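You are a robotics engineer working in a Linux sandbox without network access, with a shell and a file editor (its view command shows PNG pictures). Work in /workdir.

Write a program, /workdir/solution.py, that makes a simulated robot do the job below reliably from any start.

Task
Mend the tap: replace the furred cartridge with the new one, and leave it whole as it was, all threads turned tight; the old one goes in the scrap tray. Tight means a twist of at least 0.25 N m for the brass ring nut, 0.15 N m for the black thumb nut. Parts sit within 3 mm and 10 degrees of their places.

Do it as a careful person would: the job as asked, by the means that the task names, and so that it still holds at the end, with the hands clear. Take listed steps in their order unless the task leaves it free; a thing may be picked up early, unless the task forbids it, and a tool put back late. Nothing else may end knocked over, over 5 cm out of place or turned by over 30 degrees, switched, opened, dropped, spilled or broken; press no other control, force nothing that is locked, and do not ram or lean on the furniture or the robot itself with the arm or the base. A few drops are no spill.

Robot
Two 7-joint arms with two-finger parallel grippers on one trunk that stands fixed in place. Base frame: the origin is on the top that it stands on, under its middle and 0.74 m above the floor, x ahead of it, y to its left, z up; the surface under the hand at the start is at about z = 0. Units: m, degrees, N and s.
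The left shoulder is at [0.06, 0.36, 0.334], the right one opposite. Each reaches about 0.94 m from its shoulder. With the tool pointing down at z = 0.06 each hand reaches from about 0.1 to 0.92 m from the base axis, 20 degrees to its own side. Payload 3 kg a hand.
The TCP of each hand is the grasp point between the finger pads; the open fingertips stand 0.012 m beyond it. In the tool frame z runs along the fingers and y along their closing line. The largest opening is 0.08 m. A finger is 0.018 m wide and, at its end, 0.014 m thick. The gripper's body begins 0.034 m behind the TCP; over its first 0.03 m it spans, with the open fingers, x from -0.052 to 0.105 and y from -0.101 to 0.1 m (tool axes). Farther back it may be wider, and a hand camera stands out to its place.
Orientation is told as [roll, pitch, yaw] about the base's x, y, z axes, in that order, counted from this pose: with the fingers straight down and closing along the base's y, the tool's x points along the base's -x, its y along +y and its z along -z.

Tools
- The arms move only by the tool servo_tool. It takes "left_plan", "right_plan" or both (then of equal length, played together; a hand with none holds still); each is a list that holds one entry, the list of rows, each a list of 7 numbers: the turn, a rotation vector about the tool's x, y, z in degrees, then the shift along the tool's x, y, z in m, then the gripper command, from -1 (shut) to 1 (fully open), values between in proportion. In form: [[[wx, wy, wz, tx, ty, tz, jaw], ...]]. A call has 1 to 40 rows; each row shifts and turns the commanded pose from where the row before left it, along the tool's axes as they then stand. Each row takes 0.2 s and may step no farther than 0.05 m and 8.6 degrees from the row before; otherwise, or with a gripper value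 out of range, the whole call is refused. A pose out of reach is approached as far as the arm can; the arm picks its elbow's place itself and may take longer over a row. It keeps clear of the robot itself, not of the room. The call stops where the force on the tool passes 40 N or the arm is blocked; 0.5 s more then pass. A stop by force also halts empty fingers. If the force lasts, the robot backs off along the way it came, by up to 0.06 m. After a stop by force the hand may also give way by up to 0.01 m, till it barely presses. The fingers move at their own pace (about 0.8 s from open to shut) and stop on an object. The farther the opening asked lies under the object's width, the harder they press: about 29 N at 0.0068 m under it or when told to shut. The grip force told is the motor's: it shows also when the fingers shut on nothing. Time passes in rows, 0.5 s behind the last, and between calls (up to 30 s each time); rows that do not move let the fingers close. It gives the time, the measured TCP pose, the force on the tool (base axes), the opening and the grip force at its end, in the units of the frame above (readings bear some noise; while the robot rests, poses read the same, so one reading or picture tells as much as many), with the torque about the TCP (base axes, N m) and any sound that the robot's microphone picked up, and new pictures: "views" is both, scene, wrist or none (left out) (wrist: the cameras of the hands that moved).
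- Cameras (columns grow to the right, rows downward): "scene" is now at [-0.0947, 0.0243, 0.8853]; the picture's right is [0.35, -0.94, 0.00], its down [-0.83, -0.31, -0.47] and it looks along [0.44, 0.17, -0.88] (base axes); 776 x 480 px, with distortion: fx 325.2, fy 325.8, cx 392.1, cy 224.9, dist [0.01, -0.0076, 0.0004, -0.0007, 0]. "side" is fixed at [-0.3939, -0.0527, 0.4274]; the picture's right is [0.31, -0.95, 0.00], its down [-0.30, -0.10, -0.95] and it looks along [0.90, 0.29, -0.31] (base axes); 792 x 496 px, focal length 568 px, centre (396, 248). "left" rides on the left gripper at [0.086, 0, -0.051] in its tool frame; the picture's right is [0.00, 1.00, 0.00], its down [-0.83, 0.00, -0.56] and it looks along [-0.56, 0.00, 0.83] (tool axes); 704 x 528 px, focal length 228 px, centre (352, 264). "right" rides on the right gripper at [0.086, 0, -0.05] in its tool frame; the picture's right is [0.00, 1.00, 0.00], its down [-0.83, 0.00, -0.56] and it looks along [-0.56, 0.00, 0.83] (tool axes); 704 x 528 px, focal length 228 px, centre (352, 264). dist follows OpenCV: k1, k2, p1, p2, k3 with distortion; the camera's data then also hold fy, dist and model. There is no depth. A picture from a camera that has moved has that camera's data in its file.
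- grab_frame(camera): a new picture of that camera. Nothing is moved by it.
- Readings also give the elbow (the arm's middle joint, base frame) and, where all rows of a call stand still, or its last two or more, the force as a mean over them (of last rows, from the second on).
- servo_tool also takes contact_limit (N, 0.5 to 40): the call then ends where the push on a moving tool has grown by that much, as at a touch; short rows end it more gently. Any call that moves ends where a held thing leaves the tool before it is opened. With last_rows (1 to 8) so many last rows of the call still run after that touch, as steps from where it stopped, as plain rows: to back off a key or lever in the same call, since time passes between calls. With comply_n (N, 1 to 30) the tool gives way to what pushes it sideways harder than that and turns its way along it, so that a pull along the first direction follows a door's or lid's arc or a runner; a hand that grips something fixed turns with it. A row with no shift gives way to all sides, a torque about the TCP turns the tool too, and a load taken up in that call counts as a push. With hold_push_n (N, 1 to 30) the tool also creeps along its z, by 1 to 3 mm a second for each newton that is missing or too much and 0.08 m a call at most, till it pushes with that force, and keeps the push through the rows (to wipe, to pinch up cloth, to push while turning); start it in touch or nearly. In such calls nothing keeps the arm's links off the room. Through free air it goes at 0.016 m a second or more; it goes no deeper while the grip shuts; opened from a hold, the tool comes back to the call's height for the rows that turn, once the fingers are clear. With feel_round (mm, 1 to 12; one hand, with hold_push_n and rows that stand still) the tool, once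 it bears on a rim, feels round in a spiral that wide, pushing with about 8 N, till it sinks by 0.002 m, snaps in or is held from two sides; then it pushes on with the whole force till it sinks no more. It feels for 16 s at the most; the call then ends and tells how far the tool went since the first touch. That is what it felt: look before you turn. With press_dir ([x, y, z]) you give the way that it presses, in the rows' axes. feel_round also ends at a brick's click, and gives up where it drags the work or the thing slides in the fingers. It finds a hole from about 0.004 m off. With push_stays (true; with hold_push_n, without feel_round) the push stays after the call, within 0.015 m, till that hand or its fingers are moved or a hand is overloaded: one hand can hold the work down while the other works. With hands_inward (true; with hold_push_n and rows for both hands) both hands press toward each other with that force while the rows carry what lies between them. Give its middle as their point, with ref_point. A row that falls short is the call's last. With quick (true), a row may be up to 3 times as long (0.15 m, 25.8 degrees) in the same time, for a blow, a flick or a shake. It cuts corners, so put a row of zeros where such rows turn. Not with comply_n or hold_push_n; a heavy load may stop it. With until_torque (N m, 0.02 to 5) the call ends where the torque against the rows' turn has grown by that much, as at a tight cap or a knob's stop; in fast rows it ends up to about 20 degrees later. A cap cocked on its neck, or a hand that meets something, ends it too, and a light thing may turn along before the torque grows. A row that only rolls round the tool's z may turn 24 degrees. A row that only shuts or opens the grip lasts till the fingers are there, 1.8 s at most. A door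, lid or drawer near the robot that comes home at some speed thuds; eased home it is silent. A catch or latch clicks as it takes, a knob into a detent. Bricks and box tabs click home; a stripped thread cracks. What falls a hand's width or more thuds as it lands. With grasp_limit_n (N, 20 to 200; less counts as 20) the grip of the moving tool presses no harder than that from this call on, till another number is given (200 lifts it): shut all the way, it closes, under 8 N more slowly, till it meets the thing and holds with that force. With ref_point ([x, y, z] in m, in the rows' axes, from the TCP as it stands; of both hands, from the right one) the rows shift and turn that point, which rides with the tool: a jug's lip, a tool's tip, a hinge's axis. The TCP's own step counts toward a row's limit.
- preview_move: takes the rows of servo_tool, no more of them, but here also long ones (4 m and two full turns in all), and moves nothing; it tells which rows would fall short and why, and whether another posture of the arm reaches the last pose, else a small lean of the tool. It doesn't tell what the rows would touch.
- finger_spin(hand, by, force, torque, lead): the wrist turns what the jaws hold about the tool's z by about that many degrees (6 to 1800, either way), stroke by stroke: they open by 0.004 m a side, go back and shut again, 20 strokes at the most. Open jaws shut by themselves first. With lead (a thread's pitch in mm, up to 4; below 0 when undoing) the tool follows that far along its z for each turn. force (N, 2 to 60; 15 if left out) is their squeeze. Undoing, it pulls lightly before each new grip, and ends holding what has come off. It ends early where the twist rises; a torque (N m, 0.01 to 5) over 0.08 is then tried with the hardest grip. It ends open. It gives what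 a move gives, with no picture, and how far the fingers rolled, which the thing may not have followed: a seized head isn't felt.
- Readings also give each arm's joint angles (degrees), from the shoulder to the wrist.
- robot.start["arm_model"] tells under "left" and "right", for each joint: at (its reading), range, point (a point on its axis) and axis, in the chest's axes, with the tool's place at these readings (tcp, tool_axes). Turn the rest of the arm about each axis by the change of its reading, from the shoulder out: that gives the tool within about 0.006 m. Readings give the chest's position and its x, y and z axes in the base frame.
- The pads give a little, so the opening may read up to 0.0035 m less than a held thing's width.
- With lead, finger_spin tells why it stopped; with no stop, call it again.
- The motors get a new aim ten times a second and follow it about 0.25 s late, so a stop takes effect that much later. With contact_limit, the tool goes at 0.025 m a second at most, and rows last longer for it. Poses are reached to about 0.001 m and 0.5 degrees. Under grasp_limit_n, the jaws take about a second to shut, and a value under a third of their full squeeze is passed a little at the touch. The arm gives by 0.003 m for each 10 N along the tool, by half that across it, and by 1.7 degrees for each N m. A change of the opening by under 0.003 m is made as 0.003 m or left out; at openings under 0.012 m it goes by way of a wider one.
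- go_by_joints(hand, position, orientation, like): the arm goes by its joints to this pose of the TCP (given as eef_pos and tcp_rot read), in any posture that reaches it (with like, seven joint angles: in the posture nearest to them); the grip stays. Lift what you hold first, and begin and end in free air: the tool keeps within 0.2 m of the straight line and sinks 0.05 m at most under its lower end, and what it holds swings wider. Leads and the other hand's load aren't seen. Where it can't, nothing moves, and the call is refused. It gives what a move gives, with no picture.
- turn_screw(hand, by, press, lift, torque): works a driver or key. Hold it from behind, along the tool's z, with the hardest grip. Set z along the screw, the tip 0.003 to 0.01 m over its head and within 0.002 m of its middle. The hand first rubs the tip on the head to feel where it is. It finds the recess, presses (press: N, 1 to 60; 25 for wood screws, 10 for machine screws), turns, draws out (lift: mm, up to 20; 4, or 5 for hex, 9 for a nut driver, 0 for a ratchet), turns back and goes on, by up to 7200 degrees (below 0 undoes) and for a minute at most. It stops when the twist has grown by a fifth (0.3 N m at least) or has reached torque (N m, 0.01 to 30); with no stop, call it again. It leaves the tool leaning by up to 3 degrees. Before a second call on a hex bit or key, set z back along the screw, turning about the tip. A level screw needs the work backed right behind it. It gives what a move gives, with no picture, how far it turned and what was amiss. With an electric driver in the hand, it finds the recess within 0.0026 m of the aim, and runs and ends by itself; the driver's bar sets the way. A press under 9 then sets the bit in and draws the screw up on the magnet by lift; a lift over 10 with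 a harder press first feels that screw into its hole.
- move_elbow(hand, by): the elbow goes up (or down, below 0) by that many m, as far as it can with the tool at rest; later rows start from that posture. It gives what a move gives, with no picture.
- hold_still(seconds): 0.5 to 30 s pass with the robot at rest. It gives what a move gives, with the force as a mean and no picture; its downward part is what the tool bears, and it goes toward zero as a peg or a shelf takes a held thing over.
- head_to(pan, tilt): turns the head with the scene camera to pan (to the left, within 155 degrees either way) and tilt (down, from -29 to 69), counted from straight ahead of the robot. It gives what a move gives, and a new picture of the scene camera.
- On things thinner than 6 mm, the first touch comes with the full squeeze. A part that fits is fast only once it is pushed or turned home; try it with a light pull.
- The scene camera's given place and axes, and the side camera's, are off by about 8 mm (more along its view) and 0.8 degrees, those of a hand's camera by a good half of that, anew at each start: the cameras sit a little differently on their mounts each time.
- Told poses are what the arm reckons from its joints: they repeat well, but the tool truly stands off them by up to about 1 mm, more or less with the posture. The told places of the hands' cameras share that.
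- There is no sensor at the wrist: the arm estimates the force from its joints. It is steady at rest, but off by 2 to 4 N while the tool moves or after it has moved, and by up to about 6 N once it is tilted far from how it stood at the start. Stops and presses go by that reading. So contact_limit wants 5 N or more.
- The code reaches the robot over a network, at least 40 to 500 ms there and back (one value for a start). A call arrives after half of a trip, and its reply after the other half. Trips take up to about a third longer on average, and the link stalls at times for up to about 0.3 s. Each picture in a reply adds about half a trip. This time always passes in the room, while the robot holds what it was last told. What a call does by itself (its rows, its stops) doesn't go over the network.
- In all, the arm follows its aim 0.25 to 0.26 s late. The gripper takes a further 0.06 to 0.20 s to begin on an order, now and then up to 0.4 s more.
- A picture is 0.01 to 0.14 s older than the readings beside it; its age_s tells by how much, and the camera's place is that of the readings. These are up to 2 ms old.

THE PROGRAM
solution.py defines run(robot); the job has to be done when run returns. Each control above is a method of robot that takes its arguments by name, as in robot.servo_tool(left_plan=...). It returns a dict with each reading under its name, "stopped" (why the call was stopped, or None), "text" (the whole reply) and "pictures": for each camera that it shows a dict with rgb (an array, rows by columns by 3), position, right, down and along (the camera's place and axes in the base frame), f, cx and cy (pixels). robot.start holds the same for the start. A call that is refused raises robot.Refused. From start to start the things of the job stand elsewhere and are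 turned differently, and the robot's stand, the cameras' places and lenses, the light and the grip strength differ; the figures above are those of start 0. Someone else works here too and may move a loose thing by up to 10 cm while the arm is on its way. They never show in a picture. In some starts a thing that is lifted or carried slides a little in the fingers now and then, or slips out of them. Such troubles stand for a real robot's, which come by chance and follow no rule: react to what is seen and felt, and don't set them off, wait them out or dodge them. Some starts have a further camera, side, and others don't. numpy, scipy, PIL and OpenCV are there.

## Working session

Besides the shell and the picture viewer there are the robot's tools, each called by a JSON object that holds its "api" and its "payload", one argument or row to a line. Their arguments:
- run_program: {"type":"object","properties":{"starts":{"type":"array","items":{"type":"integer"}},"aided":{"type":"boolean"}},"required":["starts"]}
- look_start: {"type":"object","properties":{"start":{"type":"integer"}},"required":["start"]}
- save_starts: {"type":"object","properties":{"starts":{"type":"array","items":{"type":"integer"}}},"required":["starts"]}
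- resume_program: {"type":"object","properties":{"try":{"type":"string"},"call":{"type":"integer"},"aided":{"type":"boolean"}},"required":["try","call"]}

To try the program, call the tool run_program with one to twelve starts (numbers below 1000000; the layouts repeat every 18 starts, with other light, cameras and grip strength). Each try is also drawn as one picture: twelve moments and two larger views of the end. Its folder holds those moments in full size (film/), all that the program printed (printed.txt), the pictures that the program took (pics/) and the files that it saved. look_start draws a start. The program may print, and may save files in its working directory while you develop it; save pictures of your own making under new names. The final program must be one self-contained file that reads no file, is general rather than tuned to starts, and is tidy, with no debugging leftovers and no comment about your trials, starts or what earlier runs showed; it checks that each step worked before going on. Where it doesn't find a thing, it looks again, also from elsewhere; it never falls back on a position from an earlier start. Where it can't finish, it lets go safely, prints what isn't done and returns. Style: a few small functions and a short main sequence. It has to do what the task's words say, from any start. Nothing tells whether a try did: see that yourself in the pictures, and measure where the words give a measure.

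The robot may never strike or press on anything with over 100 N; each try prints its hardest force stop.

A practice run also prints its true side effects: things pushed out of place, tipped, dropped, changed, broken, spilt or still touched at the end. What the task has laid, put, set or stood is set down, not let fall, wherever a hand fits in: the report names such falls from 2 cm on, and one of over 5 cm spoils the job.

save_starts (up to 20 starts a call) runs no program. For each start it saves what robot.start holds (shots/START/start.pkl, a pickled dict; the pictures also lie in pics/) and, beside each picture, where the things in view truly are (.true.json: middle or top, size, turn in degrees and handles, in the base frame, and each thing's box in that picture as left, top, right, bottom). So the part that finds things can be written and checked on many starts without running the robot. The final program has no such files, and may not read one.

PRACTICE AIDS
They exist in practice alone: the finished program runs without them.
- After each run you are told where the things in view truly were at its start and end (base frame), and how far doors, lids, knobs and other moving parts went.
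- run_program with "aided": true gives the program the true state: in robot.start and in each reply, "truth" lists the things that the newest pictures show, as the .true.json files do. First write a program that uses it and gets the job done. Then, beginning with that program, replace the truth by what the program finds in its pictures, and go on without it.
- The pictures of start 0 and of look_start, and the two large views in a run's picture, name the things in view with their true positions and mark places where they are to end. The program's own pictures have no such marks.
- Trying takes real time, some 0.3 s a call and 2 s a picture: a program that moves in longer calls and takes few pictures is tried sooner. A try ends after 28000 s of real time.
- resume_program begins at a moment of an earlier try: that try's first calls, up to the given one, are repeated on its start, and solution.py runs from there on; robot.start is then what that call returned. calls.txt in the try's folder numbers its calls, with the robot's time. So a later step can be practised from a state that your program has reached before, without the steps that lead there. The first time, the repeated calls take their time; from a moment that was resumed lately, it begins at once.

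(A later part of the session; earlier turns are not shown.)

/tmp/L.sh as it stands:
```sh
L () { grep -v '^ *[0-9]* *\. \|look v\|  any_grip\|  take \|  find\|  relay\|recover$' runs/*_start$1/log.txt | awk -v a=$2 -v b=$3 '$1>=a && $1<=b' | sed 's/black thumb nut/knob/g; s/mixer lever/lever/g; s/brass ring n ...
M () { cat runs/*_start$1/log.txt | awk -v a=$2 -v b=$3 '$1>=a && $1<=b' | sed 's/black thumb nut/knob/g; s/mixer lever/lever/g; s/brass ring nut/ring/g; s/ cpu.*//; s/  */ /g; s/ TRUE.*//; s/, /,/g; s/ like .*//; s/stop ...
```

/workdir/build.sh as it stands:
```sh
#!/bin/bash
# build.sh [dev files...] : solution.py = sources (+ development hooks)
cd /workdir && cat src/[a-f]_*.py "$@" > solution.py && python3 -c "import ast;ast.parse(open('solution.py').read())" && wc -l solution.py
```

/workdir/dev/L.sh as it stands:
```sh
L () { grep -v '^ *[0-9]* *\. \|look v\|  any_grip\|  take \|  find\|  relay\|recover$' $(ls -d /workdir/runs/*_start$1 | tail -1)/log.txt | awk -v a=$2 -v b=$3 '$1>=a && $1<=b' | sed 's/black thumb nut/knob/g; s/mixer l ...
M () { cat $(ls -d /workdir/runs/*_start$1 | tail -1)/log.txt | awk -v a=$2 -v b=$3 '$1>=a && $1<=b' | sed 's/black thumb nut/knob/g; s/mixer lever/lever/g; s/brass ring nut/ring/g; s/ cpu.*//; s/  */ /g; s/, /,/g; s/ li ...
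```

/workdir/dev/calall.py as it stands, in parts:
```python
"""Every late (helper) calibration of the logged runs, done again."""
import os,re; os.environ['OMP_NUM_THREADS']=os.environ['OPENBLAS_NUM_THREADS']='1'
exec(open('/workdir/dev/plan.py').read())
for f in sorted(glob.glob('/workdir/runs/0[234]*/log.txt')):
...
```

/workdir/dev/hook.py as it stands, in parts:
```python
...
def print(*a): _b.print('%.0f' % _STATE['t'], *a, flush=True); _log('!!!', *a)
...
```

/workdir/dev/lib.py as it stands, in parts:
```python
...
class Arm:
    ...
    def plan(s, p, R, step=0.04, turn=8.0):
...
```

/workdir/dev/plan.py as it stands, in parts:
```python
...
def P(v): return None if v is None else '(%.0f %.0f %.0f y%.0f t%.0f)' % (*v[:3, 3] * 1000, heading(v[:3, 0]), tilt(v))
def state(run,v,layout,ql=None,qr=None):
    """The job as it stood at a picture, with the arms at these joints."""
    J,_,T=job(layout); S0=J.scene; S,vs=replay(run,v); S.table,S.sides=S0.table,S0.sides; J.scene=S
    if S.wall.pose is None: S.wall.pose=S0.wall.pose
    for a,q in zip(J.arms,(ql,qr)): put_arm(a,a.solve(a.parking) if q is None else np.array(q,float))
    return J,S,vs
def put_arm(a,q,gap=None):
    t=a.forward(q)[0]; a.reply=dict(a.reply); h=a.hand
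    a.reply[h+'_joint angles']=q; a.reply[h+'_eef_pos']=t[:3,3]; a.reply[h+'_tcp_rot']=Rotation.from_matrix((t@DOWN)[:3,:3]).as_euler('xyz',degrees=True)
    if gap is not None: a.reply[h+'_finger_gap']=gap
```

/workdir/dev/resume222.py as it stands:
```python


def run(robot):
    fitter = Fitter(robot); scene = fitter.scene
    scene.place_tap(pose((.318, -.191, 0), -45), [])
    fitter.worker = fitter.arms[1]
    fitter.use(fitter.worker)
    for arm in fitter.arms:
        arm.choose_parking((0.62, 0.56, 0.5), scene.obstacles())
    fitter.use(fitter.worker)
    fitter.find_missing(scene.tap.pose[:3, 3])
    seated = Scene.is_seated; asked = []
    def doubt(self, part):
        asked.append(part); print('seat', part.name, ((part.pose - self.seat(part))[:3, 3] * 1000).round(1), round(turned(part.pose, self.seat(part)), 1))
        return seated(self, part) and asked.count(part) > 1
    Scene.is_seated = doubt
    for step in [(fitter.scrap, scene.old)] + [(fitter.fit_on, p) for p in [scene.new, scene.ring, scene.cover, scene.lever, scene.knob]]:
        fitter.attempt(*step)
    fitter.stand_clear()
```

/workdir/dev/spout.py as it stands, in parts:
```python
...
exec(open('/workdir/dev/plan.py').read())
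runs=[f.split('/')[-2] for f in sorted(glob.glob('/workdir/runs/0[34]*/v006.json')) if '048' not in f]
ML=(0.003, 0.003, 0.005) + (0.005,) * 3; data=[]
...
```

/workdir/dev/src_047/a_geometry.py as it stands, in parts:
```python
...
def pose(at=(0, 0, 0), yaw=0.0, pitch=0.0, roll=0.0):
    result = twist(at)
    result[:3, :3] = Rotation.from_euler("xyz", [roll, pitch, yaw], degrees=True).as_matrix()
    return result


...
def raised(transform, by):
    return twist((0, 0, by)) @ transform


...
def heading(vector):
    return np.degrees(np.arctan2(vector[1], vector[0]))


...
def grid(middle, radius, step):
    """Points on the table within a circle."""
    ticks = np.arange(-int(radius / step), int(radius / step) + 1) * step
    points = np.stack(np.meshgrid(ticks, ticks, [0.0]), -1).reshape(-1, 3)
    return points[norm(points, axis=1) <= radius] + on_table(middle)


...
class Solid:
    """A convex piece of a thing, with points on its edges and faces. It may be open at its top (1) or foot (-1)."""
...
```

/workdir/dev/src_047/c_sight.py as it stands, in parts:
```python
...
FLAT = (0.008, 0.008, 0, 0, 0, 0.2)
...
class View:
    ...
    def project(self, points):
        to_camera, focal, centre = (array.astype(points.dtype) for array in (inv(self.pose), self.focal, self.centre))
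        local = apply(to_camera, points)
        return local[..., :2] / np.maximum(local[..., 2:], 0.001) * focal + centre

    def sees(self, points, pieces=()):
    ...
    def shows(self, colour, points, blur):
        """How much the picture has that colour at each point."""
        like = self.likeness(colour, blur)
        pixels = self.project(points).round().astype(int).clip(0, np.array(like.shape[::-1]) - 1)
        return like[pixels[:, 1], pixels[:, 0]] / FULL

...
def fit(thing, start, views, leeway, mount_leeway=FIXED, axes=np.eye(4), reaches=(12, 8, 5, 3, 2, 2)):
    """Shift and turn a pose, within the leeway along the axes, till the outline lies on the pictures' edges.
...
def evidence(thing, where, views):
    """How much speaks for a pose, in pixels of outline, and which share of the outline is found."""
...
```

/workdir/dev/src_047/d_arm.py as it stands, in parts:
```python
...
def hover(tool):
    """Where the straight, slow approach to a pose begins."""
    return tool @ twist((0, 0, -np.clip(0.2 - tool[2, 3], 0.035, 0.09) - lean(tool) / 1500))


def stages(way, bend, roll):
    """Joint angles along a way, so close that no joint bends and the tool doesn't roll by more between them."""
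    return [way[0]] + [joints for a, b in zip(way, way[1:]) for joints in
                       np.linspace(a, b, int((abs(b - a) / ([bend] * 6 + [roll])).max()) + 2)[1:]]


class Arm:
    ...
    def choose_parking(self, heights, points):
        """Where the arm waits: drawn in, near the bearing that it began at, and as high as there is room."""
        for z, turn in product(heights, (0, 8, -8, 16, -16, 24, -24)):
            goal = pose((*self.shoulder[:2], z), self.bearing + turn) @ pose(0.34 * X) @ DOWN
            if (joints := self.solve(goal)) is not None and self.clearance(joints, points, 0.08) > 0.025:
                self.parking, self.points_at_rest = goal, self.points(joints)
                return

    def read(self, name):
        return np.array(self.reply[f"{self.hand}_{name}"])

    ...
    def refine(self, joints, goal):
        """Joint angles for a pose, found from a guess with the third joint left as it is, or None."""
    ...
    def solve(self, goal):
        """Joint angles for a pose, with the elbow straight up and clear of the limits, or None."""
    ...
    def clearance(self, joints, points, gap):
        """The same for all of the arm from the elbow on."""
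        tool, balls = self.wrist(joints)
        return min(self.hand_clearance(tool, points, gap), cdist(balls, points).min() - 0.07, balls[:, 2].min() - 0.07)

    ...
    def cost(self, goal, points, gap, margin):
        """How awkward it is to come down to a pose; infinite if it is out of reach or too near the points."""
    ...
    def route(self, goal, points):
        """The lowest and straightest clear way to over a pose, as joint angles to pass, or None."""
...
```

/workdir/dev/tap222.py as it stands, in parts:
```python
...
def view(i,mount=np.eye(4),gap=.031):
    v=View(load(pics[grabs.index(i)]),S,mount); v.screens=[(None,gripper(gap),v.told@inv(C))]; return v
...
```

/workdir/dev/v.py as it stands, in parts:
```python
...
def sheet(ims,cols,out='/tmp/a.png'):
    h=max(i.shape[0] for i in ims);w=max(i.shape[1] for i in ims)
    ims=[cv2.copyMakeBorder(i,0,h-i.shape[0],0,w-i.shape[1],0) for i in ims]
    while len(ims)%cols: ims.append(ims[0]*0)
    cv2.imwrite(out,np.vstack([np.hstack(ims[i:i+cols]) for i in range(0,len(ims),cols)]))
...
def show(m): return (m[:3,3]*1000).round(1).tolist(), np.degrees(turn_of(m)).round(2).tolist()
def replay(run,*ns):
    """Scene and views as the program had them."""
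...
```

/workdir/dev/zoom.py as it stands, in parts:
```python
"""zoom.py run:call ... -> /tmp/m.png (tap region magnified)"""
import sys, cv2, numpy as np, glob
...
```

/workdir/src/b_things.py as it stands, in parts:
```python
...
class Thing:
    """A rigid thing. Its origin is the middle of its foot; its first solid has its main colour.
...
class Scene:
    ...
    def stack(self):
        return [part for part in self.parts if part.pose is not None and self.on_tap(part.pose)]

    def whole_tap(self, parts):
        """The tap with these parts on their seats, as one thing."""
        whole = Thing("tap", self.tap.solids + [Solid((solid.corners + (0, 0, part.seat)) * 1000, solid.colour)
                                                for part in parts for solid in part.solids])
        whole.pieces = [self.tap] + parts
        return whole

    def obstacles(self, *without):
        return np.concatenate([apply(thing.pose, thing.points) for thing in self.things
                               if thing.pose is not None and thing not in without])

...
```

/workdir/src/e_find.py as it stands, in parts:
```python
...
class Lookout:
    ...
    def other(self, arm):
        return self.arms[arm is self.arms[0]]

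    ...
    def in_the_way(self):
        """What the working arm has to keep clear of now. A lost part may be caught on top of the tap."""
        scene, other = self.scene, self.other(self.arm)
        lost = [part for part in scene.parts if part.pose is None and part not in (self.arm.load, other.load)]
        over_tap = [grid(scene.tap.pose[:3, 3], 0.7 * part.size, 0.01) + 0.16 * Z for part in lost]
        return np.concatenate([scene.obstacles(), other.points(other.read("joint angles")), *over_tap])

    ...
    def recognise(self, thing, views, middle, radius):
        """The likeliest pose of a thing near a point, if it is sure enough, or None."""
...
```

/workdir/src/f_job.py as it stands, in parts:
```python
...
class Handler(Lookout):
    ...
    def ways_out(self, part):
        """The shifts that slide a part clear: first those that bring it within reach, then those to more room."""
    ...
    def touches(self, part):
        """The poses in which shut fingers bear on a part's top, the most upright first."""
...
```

View /tmp/a.png

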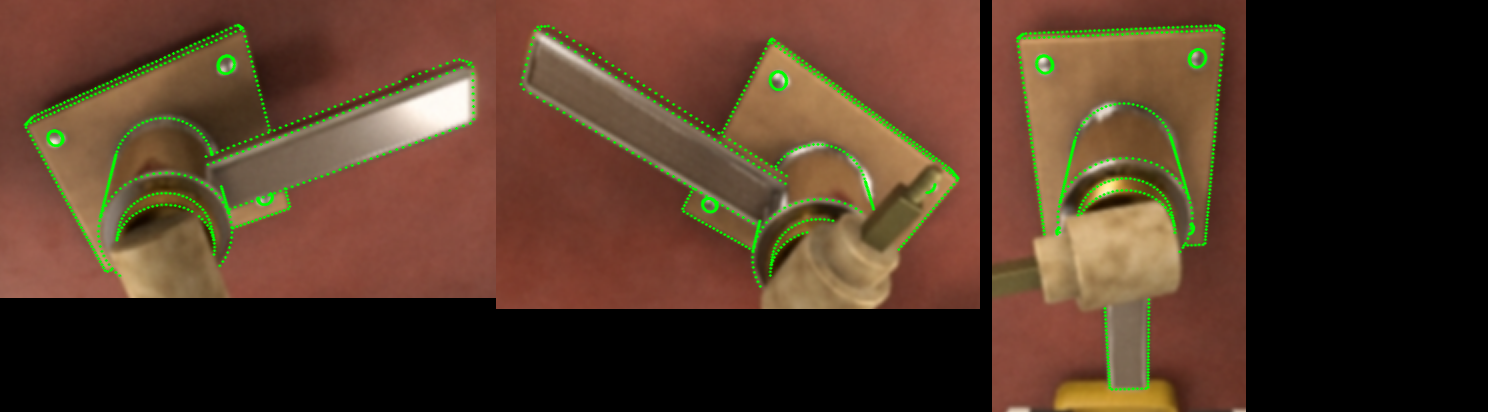

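```bash
cd /workdir && cat > /tmp/t.py <<'EOF'
import os; os.environ['OMP_NUM_THREADS']=os.environ['OPENBLAS_NUM_THREADS']='1'
exec(open('/workdir/dev/plan.py').read())
runs=[f.split('/')[-2] for f in sorted(glob.glob('/workdir/runs/0[34]*/v006.json')) if '048' not in f]
ML=(0.003, 0.003, 0.005) + (0.005,) * 3; data=[]
for run in runs[::max(1,len(runs)//12)]:
    S,vs=replay(run,*range(1,7)); S,(v7,)=replay(run,7); M=np.array(v7.d['mount'])
    for v in vs: v.scene=S
    whole=S.whole_tap(S.stack())
    w=fit(whole,S.tap.pose,vs,FLAT,ML,reaches=(20, 16, 12, 8, 6, 4, 3, 2, 2))
    print(run,show(M)[0],show(inv(vs[0].told)@vs[0].pose)[0],'%.2f %.2f'%(heading(S.tap.pose[:3,0]),heading(w[:3,0])),'%.2f'%evidence(whole,w,vs)[1]); data.append((S,w,vs[3:]))
def arm(p):
    z0,z1,hw,th,L=p
    return Solid([(x,y,129+z-d) for x,z in ((20,z0),(L,z1)) for y in (-hw,hw) for d in (0,th)],'chrome')
def score(p):
    t=Thing('s',[arm(p)]); s=0
    for S,w,vs in data:
        t.pieces=[S.lever]; s+=evidence(t,w,vs)[1]
    return s/len(data)
for p in ([15.7,15.7,7.3,6.7,79.2],[19,19,7,8,78]):
    p=np.array(p,float); s=score(p); print(s)
    for step in (1,.5,.25):
        for _ in range(6):
            moved=False
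            for k in range(5):
                for d in (step,-step):
                    q=p.copy(); q[k]+=d*(0.4 if k==2 else 1)
                    if q[3]>1 and (sq:=score(q))>s: p,s,moved=q,sq,True
            if not moved: break
    print(p,s)
EOF
python /tmp/t.py; sed -i 's/^    fitter.find_missing(scene.tap.pose\[:3, 3\])/    fitter.attempt(fitter.find_missing, scene.tap.pose[:3, 3])/' dev/resume222.py; ./build.sh dev/hook.py dev/resume222.py
```

```text
037_start158 [1.9, 1.5, 3.8] [1.9, 1.3, 3.8] -134.97 -134.86 0.69
037_start164 [-2.4, 2.5, -1.3] [-2.4, 2.3, -1.4] -135.60 -135.59 0.61
039_start170 [2.7, 2.8, -3.3] [2.7, 2.6, -3.2] -45.51 -45.49 0.66
039_start176 [-2.3, -0.1, 2.7] [-2.3, -0.2, 2.5] -135.92 -135.74 0.66
040_start12844 [3.7, -0.9, 1.8] [3.8, -1.1, 1.6] -45.24 -45.09 0.60
040_start5003 [5.2, -0.8, -0.9] [5.2, -0.9, -0.9] -134.87 -134.92 0.63
041_start182 [3.3, 0.7, -7.1] [3.3, 0.6, -7.2] -134.28 -134.31 0.69
041_start188 [-5.8, 2.3, 6.1] [-5.8, 2.1, 6.1] -44.90 -44.76 0.65
042_start194 [-0.0, 1.1, 2.7] [-0.0, 1.0, 2.6] -134.88 -134.88 0.68
042_start200 [-2.0, -2.4, 12.0] [-1.8, -2.4, 12.1] -135.05 -134.59 0.56
044_start10 [-5.0, 5.4, 0.1] [-4.9, 5.2, 0.3] -45.15 -44.96 0.62
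045_start10 [-5.1, 5.2, -0.1] [-4.9, 5.0, 0.3] -45.21 -44.89 0.62
0.5409855881306602
[15.2  15.7   7.8   3.45 78.95] 0.6588148791430343
0.3234229576219866
[15.25 15.75  7.8   3.5  78.75] 0.6576671683744316
1632 solution.py
```

{"api": "resume_program", "payload": {
  "try": "046_start222",
  "call": 162
}}

```text
start 222: the program crashed; ended at 1536 s after 363 calls; force stops 1, the hardest at 40 N; side effects: none; picture: runs/049_start222/film.png
truly, at the start (base frame, m): cartridge middle [0.166, -0.071, 0.04], turned 124.0 degrees; mixer lever middle [0.34, -0.212, 0.139], turned -45.0 degrees; chrome cover middle [0.318, -0.191, 0.112], turned -45.0 degrees; black thumb nut middle [0.318, -0.191, 0.158], turned -45.0 degrees; mixer scrap top [0.495, -0.382, 0.004], turned -45.0 degrees; leaflet middle [0.582, -0.022, 0.133], turned -26.0 degrees; scrap tray middle [0.495, -0.382, 0.015], turned -45.0 degrees
truly, at the end (base frame, m): cartridge middle [0.166, -0.071, 0.04], turned 124.0 degrees; mixer lever middle [0.395, -0.552, 0.011], turned -105.0 degrees; brass ring nut middle [0.458, -0.646, 0.009], turned 1.0 degrees; chrome cover middle [0.197, 0.015, 0.014], turned -18.0 degrees; black thumb nut middle [0.257, -0.046, 0.009], turned 88.0 degrees; furred cartridge middle [0.322, 0.108, 0.017], turned -19.0 degrees; mixer scrap top [0.495, -0.382, 0.004], turned -45.0 degrees
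1357 Trying again: the jaws did not get what they were to take.
1431 Trying again: the furred cartridge is not where it was.
1476 Trying again: there was no room to take the furred cartridge.
1488 Trying again: there is no free way for the hand.
1493 Trying again: there is no free way for the hand.
1497 Trying again: there is no free way for the hand.
1502 Trying again: there is no free way for the hand.
1506 Trying again: there is no free way for the hand.
1519 Trying again: there is no free way for the hand.
1525 Trying again: there is no free way for the hand.
1530 Trying again: there is no free way for the hand.
1536 Trying again: there is no free way for the hand.
Traceback (most recent call last):
  File "solution.py", line 1631, in run
    fitter.attempt(*step)
    ~~~~~~~~~~~~~~^^^^^^^
  File "solution.py", line 1512, in attempt
    raise GiveUp("too much went wrong")
<run_path>.GiveUp: too much went wrong
```

```bash
cd /workdir && source dev/L.sh; L 222 0 1500 | cut -c1-130 | grep -v "^ *[0-9]* *inspect" | tail -62; grep "stopped in\|limit" runs/049_start222/log.txt | cut -c1-200 | head -5
```

```text
 662 search ring [318, -191, 0]
 702 = recognise ring None share 0.31 
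 721 = recognise ring None share 0.29 
 766 = recognise ring None share 0.27 
 786 = recognise ring None share 0.34 
 825 = recognise ring None share 0.26 
 844 = recognise ring None share 0.28 
 865 = recognise ring None share 0.28 
 910 = recognise ring None share 0.36 
 932 = recognise ring None share 0.27 
 957 = recognise ring None share 0.38 
 1004 = recognise ring None share 0.26 
 1020 = recognise ring None share 0.31 
 1056 = recognise ring None share 0.24 
 1075 = recognise ring None share 0.26 
 1092 = recognise ring None share 0.29 
 1132 = recognise ring (457.5 -645.9 0.1 y0 t0) share 0.57 
 1132 search furred cartridge [318, -191, 0]
 1172 = recognise furred cartridge (327.8 -180.4 119.6 y-44 t77) share 0.55 
 1172 search new cartridge [318, -191, 0]
 1209 = recognise new cartridge (164.6 -71.5 0.0 y124 t0) share 0.50 
 1209 scrap furred cartridge@(327.8 -180.4 119.6 y-44 t77)
 1209 = any_grip furred cartridge@(327.8 -180.4 119.6 y-44 t77) [left (284.7 -225.4 134.1 y46 t160) 0.009] share 0.50 
 1227 calibrate
 1262 = calibrate (-6.7 2.9 7.0 y-1 t0) None share 0.50 
 1269 = confirm furred cartridge@(327.8 -180.2 119.6 y-43 t77) share 0.56 
 1279 put
 1283 = bare False [458, -211, 0]
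 1294 = bare False [578, -191, 0]
 1301 = bare True [278, 9, 0]
 1327 = recognise furred cartridge (292.7 51.3 20.7 y-18 t91) share 0.51 
 1327 = any_grip furred cartridge@(292.7 51.3 20.7 y-18 t91) [left (273.0 -9.5 20.0 y72 t145) 0.009] share 0.51 
 1344 = confirm furred cartridge@(292.6 50.2 20.7 y-18 t91) share 0.67 
 1357 !!! Trying again: the jaws did not get what they were to take.
 1362 scrap furred cartridge@(292.6 50.2 20.7 y-18 t91)
 1362 = any_grip furred cartridge@(292.6 50.2 20.7 y-18 t91) [left (272.9 -10.7 20.0 y72 t145) 0.009] share 0.67 
 1363 = confirm furred cartridge share 0.00 
 1381 = recognise furred cartridge None share 0.35 
 1381 search furred cartridge [293, 50, 21]
 1431 = recognise furred cartridge (348.8 121.9 20.5 y-19 t91) share 0.53 
 1431 !!! Trying again: the furred cartridge is not where it was.
 1445 scrap furred cartridge@(348.8 121.9 20.5 y-19 t91)
 1445 = any_grip furred cartridge@(348.8 121.9 20.5 y-19 t91) None share 0.53 
 1445 make_room furred cartridge@(348.8 121.9 20.5 y-19 t91)
 1445 drag furred cartridge@(348.8 121.9 20.5 y-19 t91)
 1476 = recognise furred cartridge (331.4 145.6 18.1 y-59 t91) share 0.54 
 1476 !!! Trying again: there was no room to take the furred cartridge.
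 1488 scrap furred cartridge@(331.4 145.6 18.1 y-59 t91)
 1488 = any_grip furred cartridge@(331.4 145.6 18.1 y-59 t91) None share 0.54 
 1488 make_room furred cartridge@(331.4 145.6 18.1 y-59 t91)
 1488 drag furred cartridge@(331.4 145.6 18.1 y-59 t91)
 1488 !!! Trying again: there is no free way for the hand.
 1493 scrap furred cartridge@(331.4 145.6 18.1 y-59 t91)
 1493 = any_grip furred cartridge@(331.4 145.6 18.1 y-59 t91) None share 0.54 
 1493 make_room furred cartridge@(331.4 145.6 18.1 y-59 t91)
 1493 drag furred cartridge@(331.4 145.6 18.1 y-59 t91)
 1493 !!! Trying again: there is no free way for the hand.
 1497 scrap furred cartridge@(331.4 145.6 18.1 y-59 t91)
 1497 = any_grip furred cartridge@(331.4 145.6 18.1 y-59 t91) None share 0.54 
 1497 make_room furred cartridge@(331.4 145.6 18.1 y-59 t91)
 1497 drag furred cartridge@(331.4 145.6 18.1 y-59 t91)
 1497 !!! Trying again: there is no free way for the hand.
 1462       . r rows (321.9 140.5 47.0 y-180 t20) gap 0.0 F [-0.2, 1.6, 1.4] q [66, 31, -4, 124, -47, 22, 106]  stopped in row 21 (right hand): the force on the tool passed its limit at 40 N (the read
```

```bash
cd /workdir && awk '($1>=1269 && $1<=1316) || ($1>=1344 && $1<=1363) || ($1>=1455 && $1<=1489) || ($1>=1506 && $1<=1520)' runs/049_start222/log.txt | grep -v "scrap \|take \|relay\|any_grip\|make_room" | tr -s ' ' | sed 's/ like.*//; s/furred cartridge/old/' | cut -c1-135
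```

```text
 1269 . l joints (266.0 -245.0 208.9 y46 t20) gap 31.2 F [0.2, -1.1, -0.3] q [73, 29, 3, 95, -20, 68, -49]
 1269 look v118
 1269 = confirm old@(327.8 -180.2 119.6 y-43 t77) share 0.56 cpu 0.2
 1272 . l creep (282.6 -228.9 145.6 y47 t20) gap 31.2 F [1.4, -0.8, -0.5] q [72, 32, 2, 99, -21, 60, -47] 
 1275 . l creep (285.3 -226.2 134.2 y47 t20) gap 31.2 F [0.5, -0.7, 0.8] q [71, 33, 2, 100, -21, 59, -47] 
 1276 . l rows (285.5 -226.1 134.3 y47 t20) gap 8.5 F [0.8, -1.5, -0.4] q [71, 33, 2, 100, -22, 59, -46] 
 1279 . l rows (266.7 -245.9 208.1 y47 t20) gap 8.5 F [0.7, -2.2, -3.5] q [74, 29, 2, 95, -19, 68, -48] 
 1279 put
 1283 . l joints (524.0 -189.7 156.1 y18 t40) gap 8.5 F [-2.2, -0.2, -0.3] q [40, 59, 0, 54, 33, 90, -128]
 1283 look v119
 1283 = bare False [458, -211, 0]
 1284 . l rows (523.5 -189.3 199.5 y18 t40) gap 8.4 F [-0.1, -0.9, -3.1] q [40, 56, 1, 53, 32, 93, -126] 
 1289 . l joints (564.6 -145.3 169.8 y114 t13) gap 8.4 F [1.7, -0.5, -0.8] q [47, 43, 1, 78, -14, 65, -13]
 1292 . l joints (509.4 -191.0 199.9 y180 t40) gap 8.4 F [2.1, -0.4, -1.4] q [56, 30, -1, 102, -58, 37, 99]
 1294 . l rows (508.1 -190.7 156.1 y-180 t40) gap 8.4 F [2.1, 0.6, -1.0] q [57, 34, -3, 102, -62, 35, 105] 
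 1294 look v120
 1294 = bare False [578, -191, 0]
 1295 . l rows (508.0 -191.1 174.6 y-180 t40) gap 8.4 F [-0.2, -1.5, -2.6] q [57, 32, -2, 102, -60, 36, 103] 
 1299 . l joints (253.7 -66.4 175.2 y72 t30) gap 8.4 F [2.4, -2.0, -1.6] q [70, 13, 2, 124, -19, 68, -25]
 1301 . l rows (253.3 -67.2 117.9 y72 t30) gap 8.4 F [3.5, 0.2, -1.7] q [69, 20, 2, 125, -20, 62, -22] 
 1301 look v121
 1301 = bare True [278, 9, 0]
 1306 . l creep (269.1 -19.3 30.3 y72 t30) gap 8.4 F [0.6, -1.2, -2.6] q [67, 27, 0, 131, -26, 48, -19] 
 1308 . l creep (271.2 -13.8 22.4 y72 t30) gap 8.5 F [2.4, -1.8, 3.5] q [67, 28, 0, 132, -27, 47, -18] 
 1310 . l rows (271.3 -14.0 22.3 y72 t30) gap 30.4 F [3.0, -0.8, -0.6] q [67, 28, 0, 132, -27, 47, -18] 
 1313 . l rows (254.5 -65.8 116.7 y72 t30) gap 30.4 F [0.6, -0.5, -1.7] q [67, 20, 4, 125, -21, 62, -22] 
 1313 find old@(291.1 46.9 19.1 y-18 t87) [279, 10, 20]
 1313 inspect old@(291.1 46.9 19.1 y-18 t87) [279, 10, 20]
 1315 . l rows (253.7 -65.9 174.8 y72 t30) gap 30.4 F [1.4, -1.2, -1.4] q [67, 13, 5, 125, -20, 69, -25] 
 1344 . l joints (253.3 -70.9 112.7 y72 t35) gap 30.4 F [3.4, -0.2, -0.3] q [73, 23, -1, 121, -21, 67, -22]
 1344 look v125
 1344 = confirm old@(292.6 50.2 20.7 y-18 t91) share 0.67 cpu 0.2
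 1345 . l rows (252.6 -72.2 112.5 y72 t35) gap 30.4 F [3.5, 0.3, -1.3] q [73, 24, 0, 120, -21, 67, -22] 
 1350 . l creep (271.1 -17.6 30.6 y72 t35) gap 30.4 F [2.4, -1.7, -1.4] q [71, 29, -3, 128, -26, 54, -19] 
 1353 . l creep (273.6 -10.4 19.8 y72 t35) gap 30.4 F [1.9, -0.3, -0.5] q [70, 30, -3, 129, -27, 52, -18] 
 1354 . l rows (272.1 -11.0 19.9 y72 t35) gap 30.4 F [2.4, -0.8, -1.5] q [70, 30, -3, 129, -27, 52, -18] 
 1354 . l rows (273.5 -11.4 19.7 y72 t35) gap 30.4 F [1.5, 0.8, -1.2] q [70, 30, -3, 129, -26, 52, -19] 
 1355 . l rows (272.3 -10.3 20.3 y72 t35) gap 30.4 F [2.1, -0.9, -2.2] q [70, 30, -3, 129, -26, 52, -19] 
 1356 . l rows (273.4 -10.3 19.6 y72 t35) gap 30.4 F [1.7, -2.0, -1.7] q [70, 30, -3, 129, -27, 52, -18] 
 1357 . l rows (273.7 -10.1 19.6 y72 t35) gap 0.0 F [2.0, -1.9, -1.7] q [70, 30, -3, 129, -27, 52, -18] 
 1357 !!! Trying again: the jaws did not get what they were to take.
 1357 recover
 1358 . l rows (273.7 -10.1 19.5 y72 t35) gap 22.0 F [2.1, -1.9, -1.6] q [70, 30, -3, 129, -27, 52, -18] 
 1362 . l rows (252.8 -72.3 113.6 y72 t35) gap 22.0 F [0.8, 0.0, -3.5] q [72, 23, 1, 120, -22, 68, -21] 
 1363 . l rows (253.0 -72.2 113.3 y72 t35) gap 30.9 F [0.8, -0.1, -3.4] q [72, 23, 1, 120, -22, 68, -21] 
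 1363 look v126
 1363 = confirm old share 0.00 cpu 0.2
 1363 find old [293, 50, 21]
 1363 inspect old [293, 50, 21]
 1457 . r creep (348.1 105.7 51.9 y-180 t20) gap 0.0 F [-1.7, 3.4, 3.7] q [64, 28, -6, 129, -49, 19, 105] 
 1462 . r rows (321.9 140.5 47.0 y-180 t20) gap 0.0 F [-0.2, 1.6, 1.4] q [66, 31, -4, 124, -47, 22, 106] stopped in row 21 (right hand)
 1465 . r rows (286.7 140.1 148.9 y-180 t20) gap 0.0 F [0.5, 2.0, -1.7] q [66, 15, 2, 130, -38, 32, 99] 
 1466 . r rows (286.9 140.8 149.4 y-180 t20) gap 79.9 F [-0.5, 1.3, -0.7] q [66, 15, 2, 130, -38, 32, 99] 
 1466 find old@(348.8 121.9 20.5 y-19 t91) [265, 182, 19]
 1466 inspect old@(348.8 121.9 20.5 y-19 t91) [265, 182, 19]
 1468 . r joints (265.1 181.6 167.1 y169 t0) gap 79.9 F [1.6, 0.8, 0.4] q [68, 18, 2, 121, -1, 42, 81]
 1468 look v136
 1472 . r joints (265.0 181.9 166.9 y-66 t0) gap 79.9 F [-0.4, 1.5, 0.2] q [66, 18, 4, 121, -2, 42, -44]
 1472 look v137
 1476 . r joints (265.3 182.0 167.3 y59 t0) gap 79.9 F [0.3, 0.9, 0.3] q [72, 18, -3, 121, 1, 41, -171]
 1476 look v138
 1476 = recognise old (331.4 145.6 18.1 y-59 t91) share 0.54 cpu 9.9
 1476 recover
 1487 . r rows (265.3 182.1 167.3 y59 t0) gap 79.9 F [0.4, 0.7, 0.4] q [72, 18, -3, 121, 1, 41, -171] 
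 1488 . r rows (265.1 181.4 202.4 y59 t0) gap 79.9 F [0.2, 1.1, -2.1] q [71, 14, -2, 120, 1, 45, -170] 
 1488 drag old@(331.4 145.6 18.1 y-59 t91)
 1488 !!! Trying again: there is no free way for the hand.
 1488 recover
 1506 . r rows (264.8 181.5 342.1 y59 t0) gap 79.9 F [-0.3, 2.4, -2.4] q [70, 5, 0, 111, 0, 64, -170] 
 1506 drag old@(331.4 145.6 18.1 y-59 t91)
 1506 !!! Trying again: there is no free way for the hand.
 1506 recover
 1509 . r rows (264.8 181.6 341.8 y59 t0) gap 79.9 F [-0.3, 2.4, -2.2] q [70, 5, 0, 111, 0, 64, -170] 
 1513 . r rows (265.2 181.8 376.9 y59 t0) gap 79.9 F [0.6, 2.2, -2.6] q [144, 44, -96, 104, 44, 83, -199] 
 1518 . r rows (264.8 182.2 376.9 y-95 t0) gap 79.9 F [1.0, 2.3, -0.5] q [142, 51, -98, 103, 50, 88, -48] 
 1519 . r elbow (264.8 182.2 377.0 y-95 t0) gap 79.9 F [1.3, 1.6, -0.2] q [144, 44, -96, 104, 44, 84, -45] 
 1519 drag old@(331.4 145.6 18.1 y-59 t91)
 1519 !!! Trying again: there is no free way for the hand.
 1519 recover
```

```bash
cd /workdir && cat > dev/vm.py <<'EOF'
"""vm.py run n,n,.. -> /tmp/m.png"""
import sys,cv2,numpy as np
ims=[]
for i in sys.argv[2].split(','):
    im=cv2.imread(f'/workdir/runs/{sys.argv[1]}/v{int(i):03d}.png'); im=cv2.resize(im[40:500,100:604],None,fx=0.8,fy=0.8,interpolation=cv2.INTER_AREA)
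    cv2.putText(im,i,(5,20),0,0.7,(255,255,255),2); ims.append(im)
while len(ims)%4: ims.append(ims[0]*0)
cv2.imwrite('/tmp/m.png',np.vstack([np.hstack(ims[k:k+4]) for k in range(0,len(ims),4)]))
EOF
python dev/vm.py 049_start222 118,119,120,121,125,126,135,137
```

```text
(no output)
```

View /tmp/m.png

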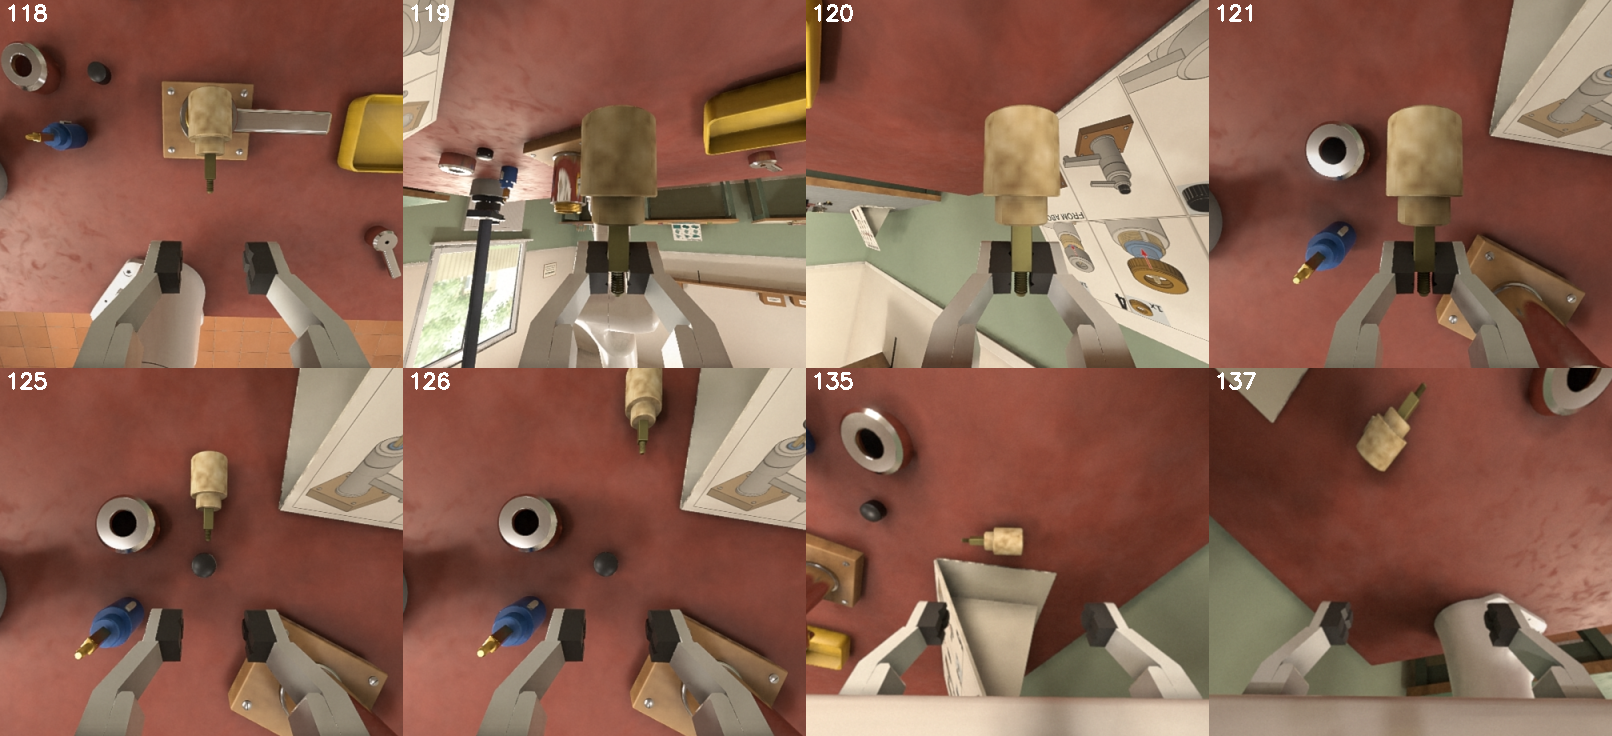

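```bash
cd /workdir && cat > /tmp/t.py <<'EOF'
import os; os.environ['OMP_NUM_THREADS']=os.environ['OPENBLAS_NUM_THREADS']='1'
exec(open('/workdir/dev/plan.py').read())
ims=[]
for n,at in ((119,(.458,-.211,0)),(120,(.578,-.191,0))):
    S,(view,)=replay('049_start222',n); points=grid(np.array(at),S.old.size/2+.02,.004)
    ipv=np.all([view.sees(points + aside) for aside in grid((0, 0), 0.015, 0.01)], axis=0)
    bad=view.shows("table", points[ipv], 2) < 0.1; print(n,ipv.sum(),bad.sum())
    im=view.d['rgb'][:,:,::-1].copy()
    for u,b in zip(view.project(points[ipv]),bad): cv2.circle(im,tuple(u.astype(int)),1,(0,255,255) if b else (0,160,0),-1)
    ims.append(im[:330,100:604])
sheet(ims,2)
J,S,vs=state('049_start222',138,222%18,qr=[71, 14, -2, 120, 1, 45, -170])
J.arms[0].choose_parking((0.62, 0.56, 0.5), S.obstacles()); put_arm(J.arms[0],J.arms[0].solve(J.arms[0].parking))
S_,vs=replay('049_start222',136,137,138)
part=S.old; part.pose=J.recognise(part,vs,np.array([.322,.108,0]),.05); print(P(part.pose),'wall',P(S.wall.pose))
points={arm: J.obstacles(arm, part) for arm in J.arms}
starts=list(islice(((arm, tool) for tool in J.touches(part) for arm in (J.worker, J.other(J.worker)) if arm.cost(tool, points[arm], 0, 0.002) < 2),30))
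for arm,t in starts[::3]:
    J.arm=arm; q=arm.solve(hover(t)); put_arm(arm,arm.read('joint angles'),0)
    print(arm.hand,P(t),q.round(),'%.3f'%arm.clearance(q,J.obstacles(arm),0),'%.3f'%arm.clearance(q,J.in_the_way(),0),bool(arm.route(hover(t),J.obstacles(arm))),bool(arm.route(hover(t),J.in_the_way())))
print([(w*1000).round()[:2].tolist() for w in J.ways_out(part)[:4]])
EOF
python /tmp/t.py; awk '$1>=1400 && $1<=1457' runs/049_start222/log.txt | grep " \. " | tr -s ' ' | sed 's/ like.*//; s/ F .*q / /' | cut -c1-110 | tail -12
```

```text
119 702 35
120 651 40
(331 146 18 y-81 t92) wall (393 393 0 y45 t0)
right (318 128 47 y180 t180) [ 62.  18.   0. 127.  -0.  35.  62.] 0.029 0.029 True True
left (323 128 47 y180 t180) [ 41. -10.   0. 165.  -0.  24.  41.] 0.024 -0.065 True False
left (320 147 47 y108 t180) [ 39. -12.   0. 168.  -0.  24. -33.] 0.031 -0.059 True False
right (319 134 47 y144 t180) [ 62.  18.   0. 126.  -0.  36.  98.] 0.029 0.029 True True
left (324 130 47 y144 t180) [ 41. -10.   0. 165.  -0.  24.   5.] 0.024 -0.066 True False
right (318 131 47 y162 t180) [ 62.  18.   0. 126.  -0.  36.  80.] 0.030 0.030 True True
left (320 131 47 y162 t180) [ 41. -10.   0. 166.  -0.  24.  23.] 0.027 -0.065 True False
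right (334 128 48 y180 t175) [ 62.  17.   0. 128.  -8.  33.  69.] 0.031 0.031 True True
left (340 128 48 y180 t175) [ 40. -10.   0. 166.  -9.  20.  49.] 0.026 -0.066 True False
left (331 122 48 y126 t175) [ 41. -11.   0. 168.   4.  18. -16.] 0.030 -0.061 True False
[[-37.0, 114.0], [-47.0, 65.0], [-65.0, 47.0], [0.0, 120.0]]
 1417 . r joints (349.5 81.7 246.4 y47 t0) gap 26.5 [60, 3, -3, 128, 0, 49, -170]
 1421 . r joints (308.9 122.1 250.4 y-72 t0) gap 26.5 [63, 5, 0, 126, 0, 50, -45]
 1422 . r rows (308.7 121.2 205.5 y-73 t0) gap 79.9 [63, 9, 0, 128, -1, 44, -44] 
 1424 . r rows (309.1 120.8 275.5 y-73 t0) gap 79.9 [62, 3, 1, 124, -1, 53, -44] 
 1428 . r joints (309.1 121.6 274.9 y163 t0) gap 79.9 [62, 3, 1, 124, 0, 53, 80]
 1431 . r rows (308.8 121.4 165.5 y163 t0) gap 79.9 [61, 13, 2, 129, -1, 38, 80] 
 1444 . r rows (308.8 121.5 165.8 y163 t0) gap 79.9 [61, 13, 2, 129, -1, 38, 80] 
 1445 . r rows (308.8 121.6 201.3 y163 t0) gap 79.9 [61, 9, 2, 128, 0, 43, 80] 
 1448 . r rows (308.7 121.6 201.1 y163 t0) gap 0.0 [61, 9, 2, 128, 0, 43, 80] 
 1450 . r joints (312.0 105.7 149.0 y180 t20) gap 0.0 [64, 12, 0, 135, -39, 29, 97]
 1454 . r creep (343.1 105.8 63.4 y180 t20) gap 0.0 [63, 26, -5, 130, -47, 20, 104] 
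 1457 . r creep (348.1 105.7 51.9 y-180 t20) gap 0.0 [64, 28, -6, 129, -49, 19, 105] 
```

View /tmp/a.png

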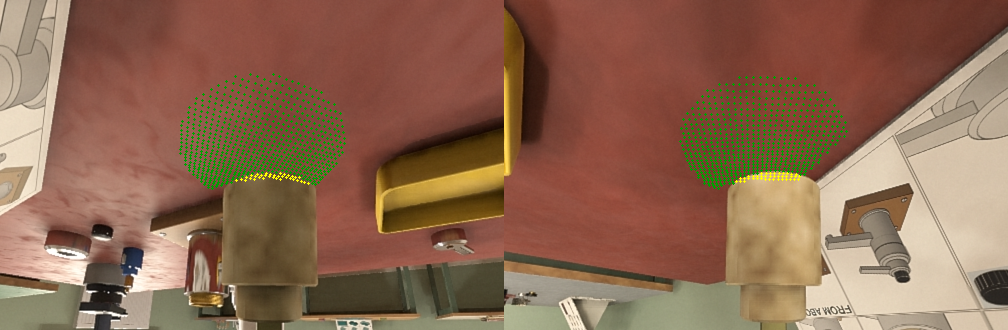

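```bash
cd /workdir && grep " \. " runs/049_start222/log.txt | awk '{z=$7} z>480' | tr -s ' ' | sed 's/ like.*//; s/ F .*q / /' | cut -c1-100 | tail -5; cat > /tmp/t.py <<'EOF'
import os; os.environ['OMP_NUM_THREADS']=os.environ['OPENBLAS_NUM_THREADS']='1'
exec(open('/workdir/dev/plan.py').read())
J,S,vs=state('049_start222',138,222%18,qr=[71, 14, -2, 120, 1, 45, -170])
L,Rr=J.arms
for bearing in (Rr.bearing,35):
    Rr.bearing=bearing
    for a in J.arms: a.choose_parking((0.62, 0.56, 0.5), S.obstacles())
    put_arm(L,L.solve(L.parking)); J.arm=Rr; S.old.pose=pose((.3314,.1456,.018),-104,91)
    pts=J.in_the_way(); print(P(L.parking),P(Rr.parking),bool(Rr.route(Rr.parking,pts)))
    for h in (.2,.3,.35,.4,.475):
        q=Rr.refine(Rr.read('joint angles'),raised(Rr.pose,h-Rr.pose[2,3]))
        print(h,' '.join('%.0f'%(1000*Rr.clearance(j,pts,.08)) for j in stages([q,Rr.solve(Rr.parking)],4,10)))
EOF
python /tmp/t.py
```

```text
 539 . l joints (257.9 83.8 620.5 y126 t0) gap 79.9 [54, -32, 0, 106, 0, 105, 0]
 1227 . r joints (344.6 -173.8 620.6 y-147 t0) gap 26.5 [32, -32, 1, 106, 1, 105, 0]
 1398 . l joints (257.9 84.0 619.9 y126 t0) gap 30.9 [54, -32, 0, 106, 0, 105, 0]
(233 67 620 y121 t180) (347 -542 620 y148 t180) True
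0.2 66 21 5 2 16 26 35 52 71 81 80 90 99 113 127 143 164 182 203 224 246 247 239 231 221 211 200
0.3 6 11 7 11 17 33 56 57 58 69 71 85 95 109 127 142 162 183 203 224 245 244 236 228 219 210 200
0.35 -13 -30 -33 -22 -10 19 44 50 49 60 68 79 91 107 124 141 160 181 203 223 245 243 236 228 219 210 200
0.4 -43 -62 -53 -41 -17 17 31 38 43 52 58 74 87 101 121 138 157 179 200 221 243 242 235 227 219 209 200
0.475 -63 -68 -61 -44 -18 11 11 21 26 39 46 61 77 93 113 131 152 173 196 217 239 242 235 227 219 209 200
(233 67 620 y121 t180) (339 -165 620 y-145 t180) False
0.2 66 41 30 33 26 11 -1 -21 -23 -6 14 34 41 51 59 80 97 111 124
0.3 6 4 -11 -28 -34 -55 -52 -31 -9 13 20 32 48 53 80 96 111 124
0.35 -13 -32 -49 -53 -65 -66 -47 -26 -5 6 17 33 47 52 81 97 112 124
0.4 -43 -50 -59 -62 -67 -60 -43 -23 -7 4 18 32 48 53 66 97 112 124
0.475 -63 -64 -63 -66 -61 -55 -41 -22 -11 1 17 33 49 55 65 99 112 124
```

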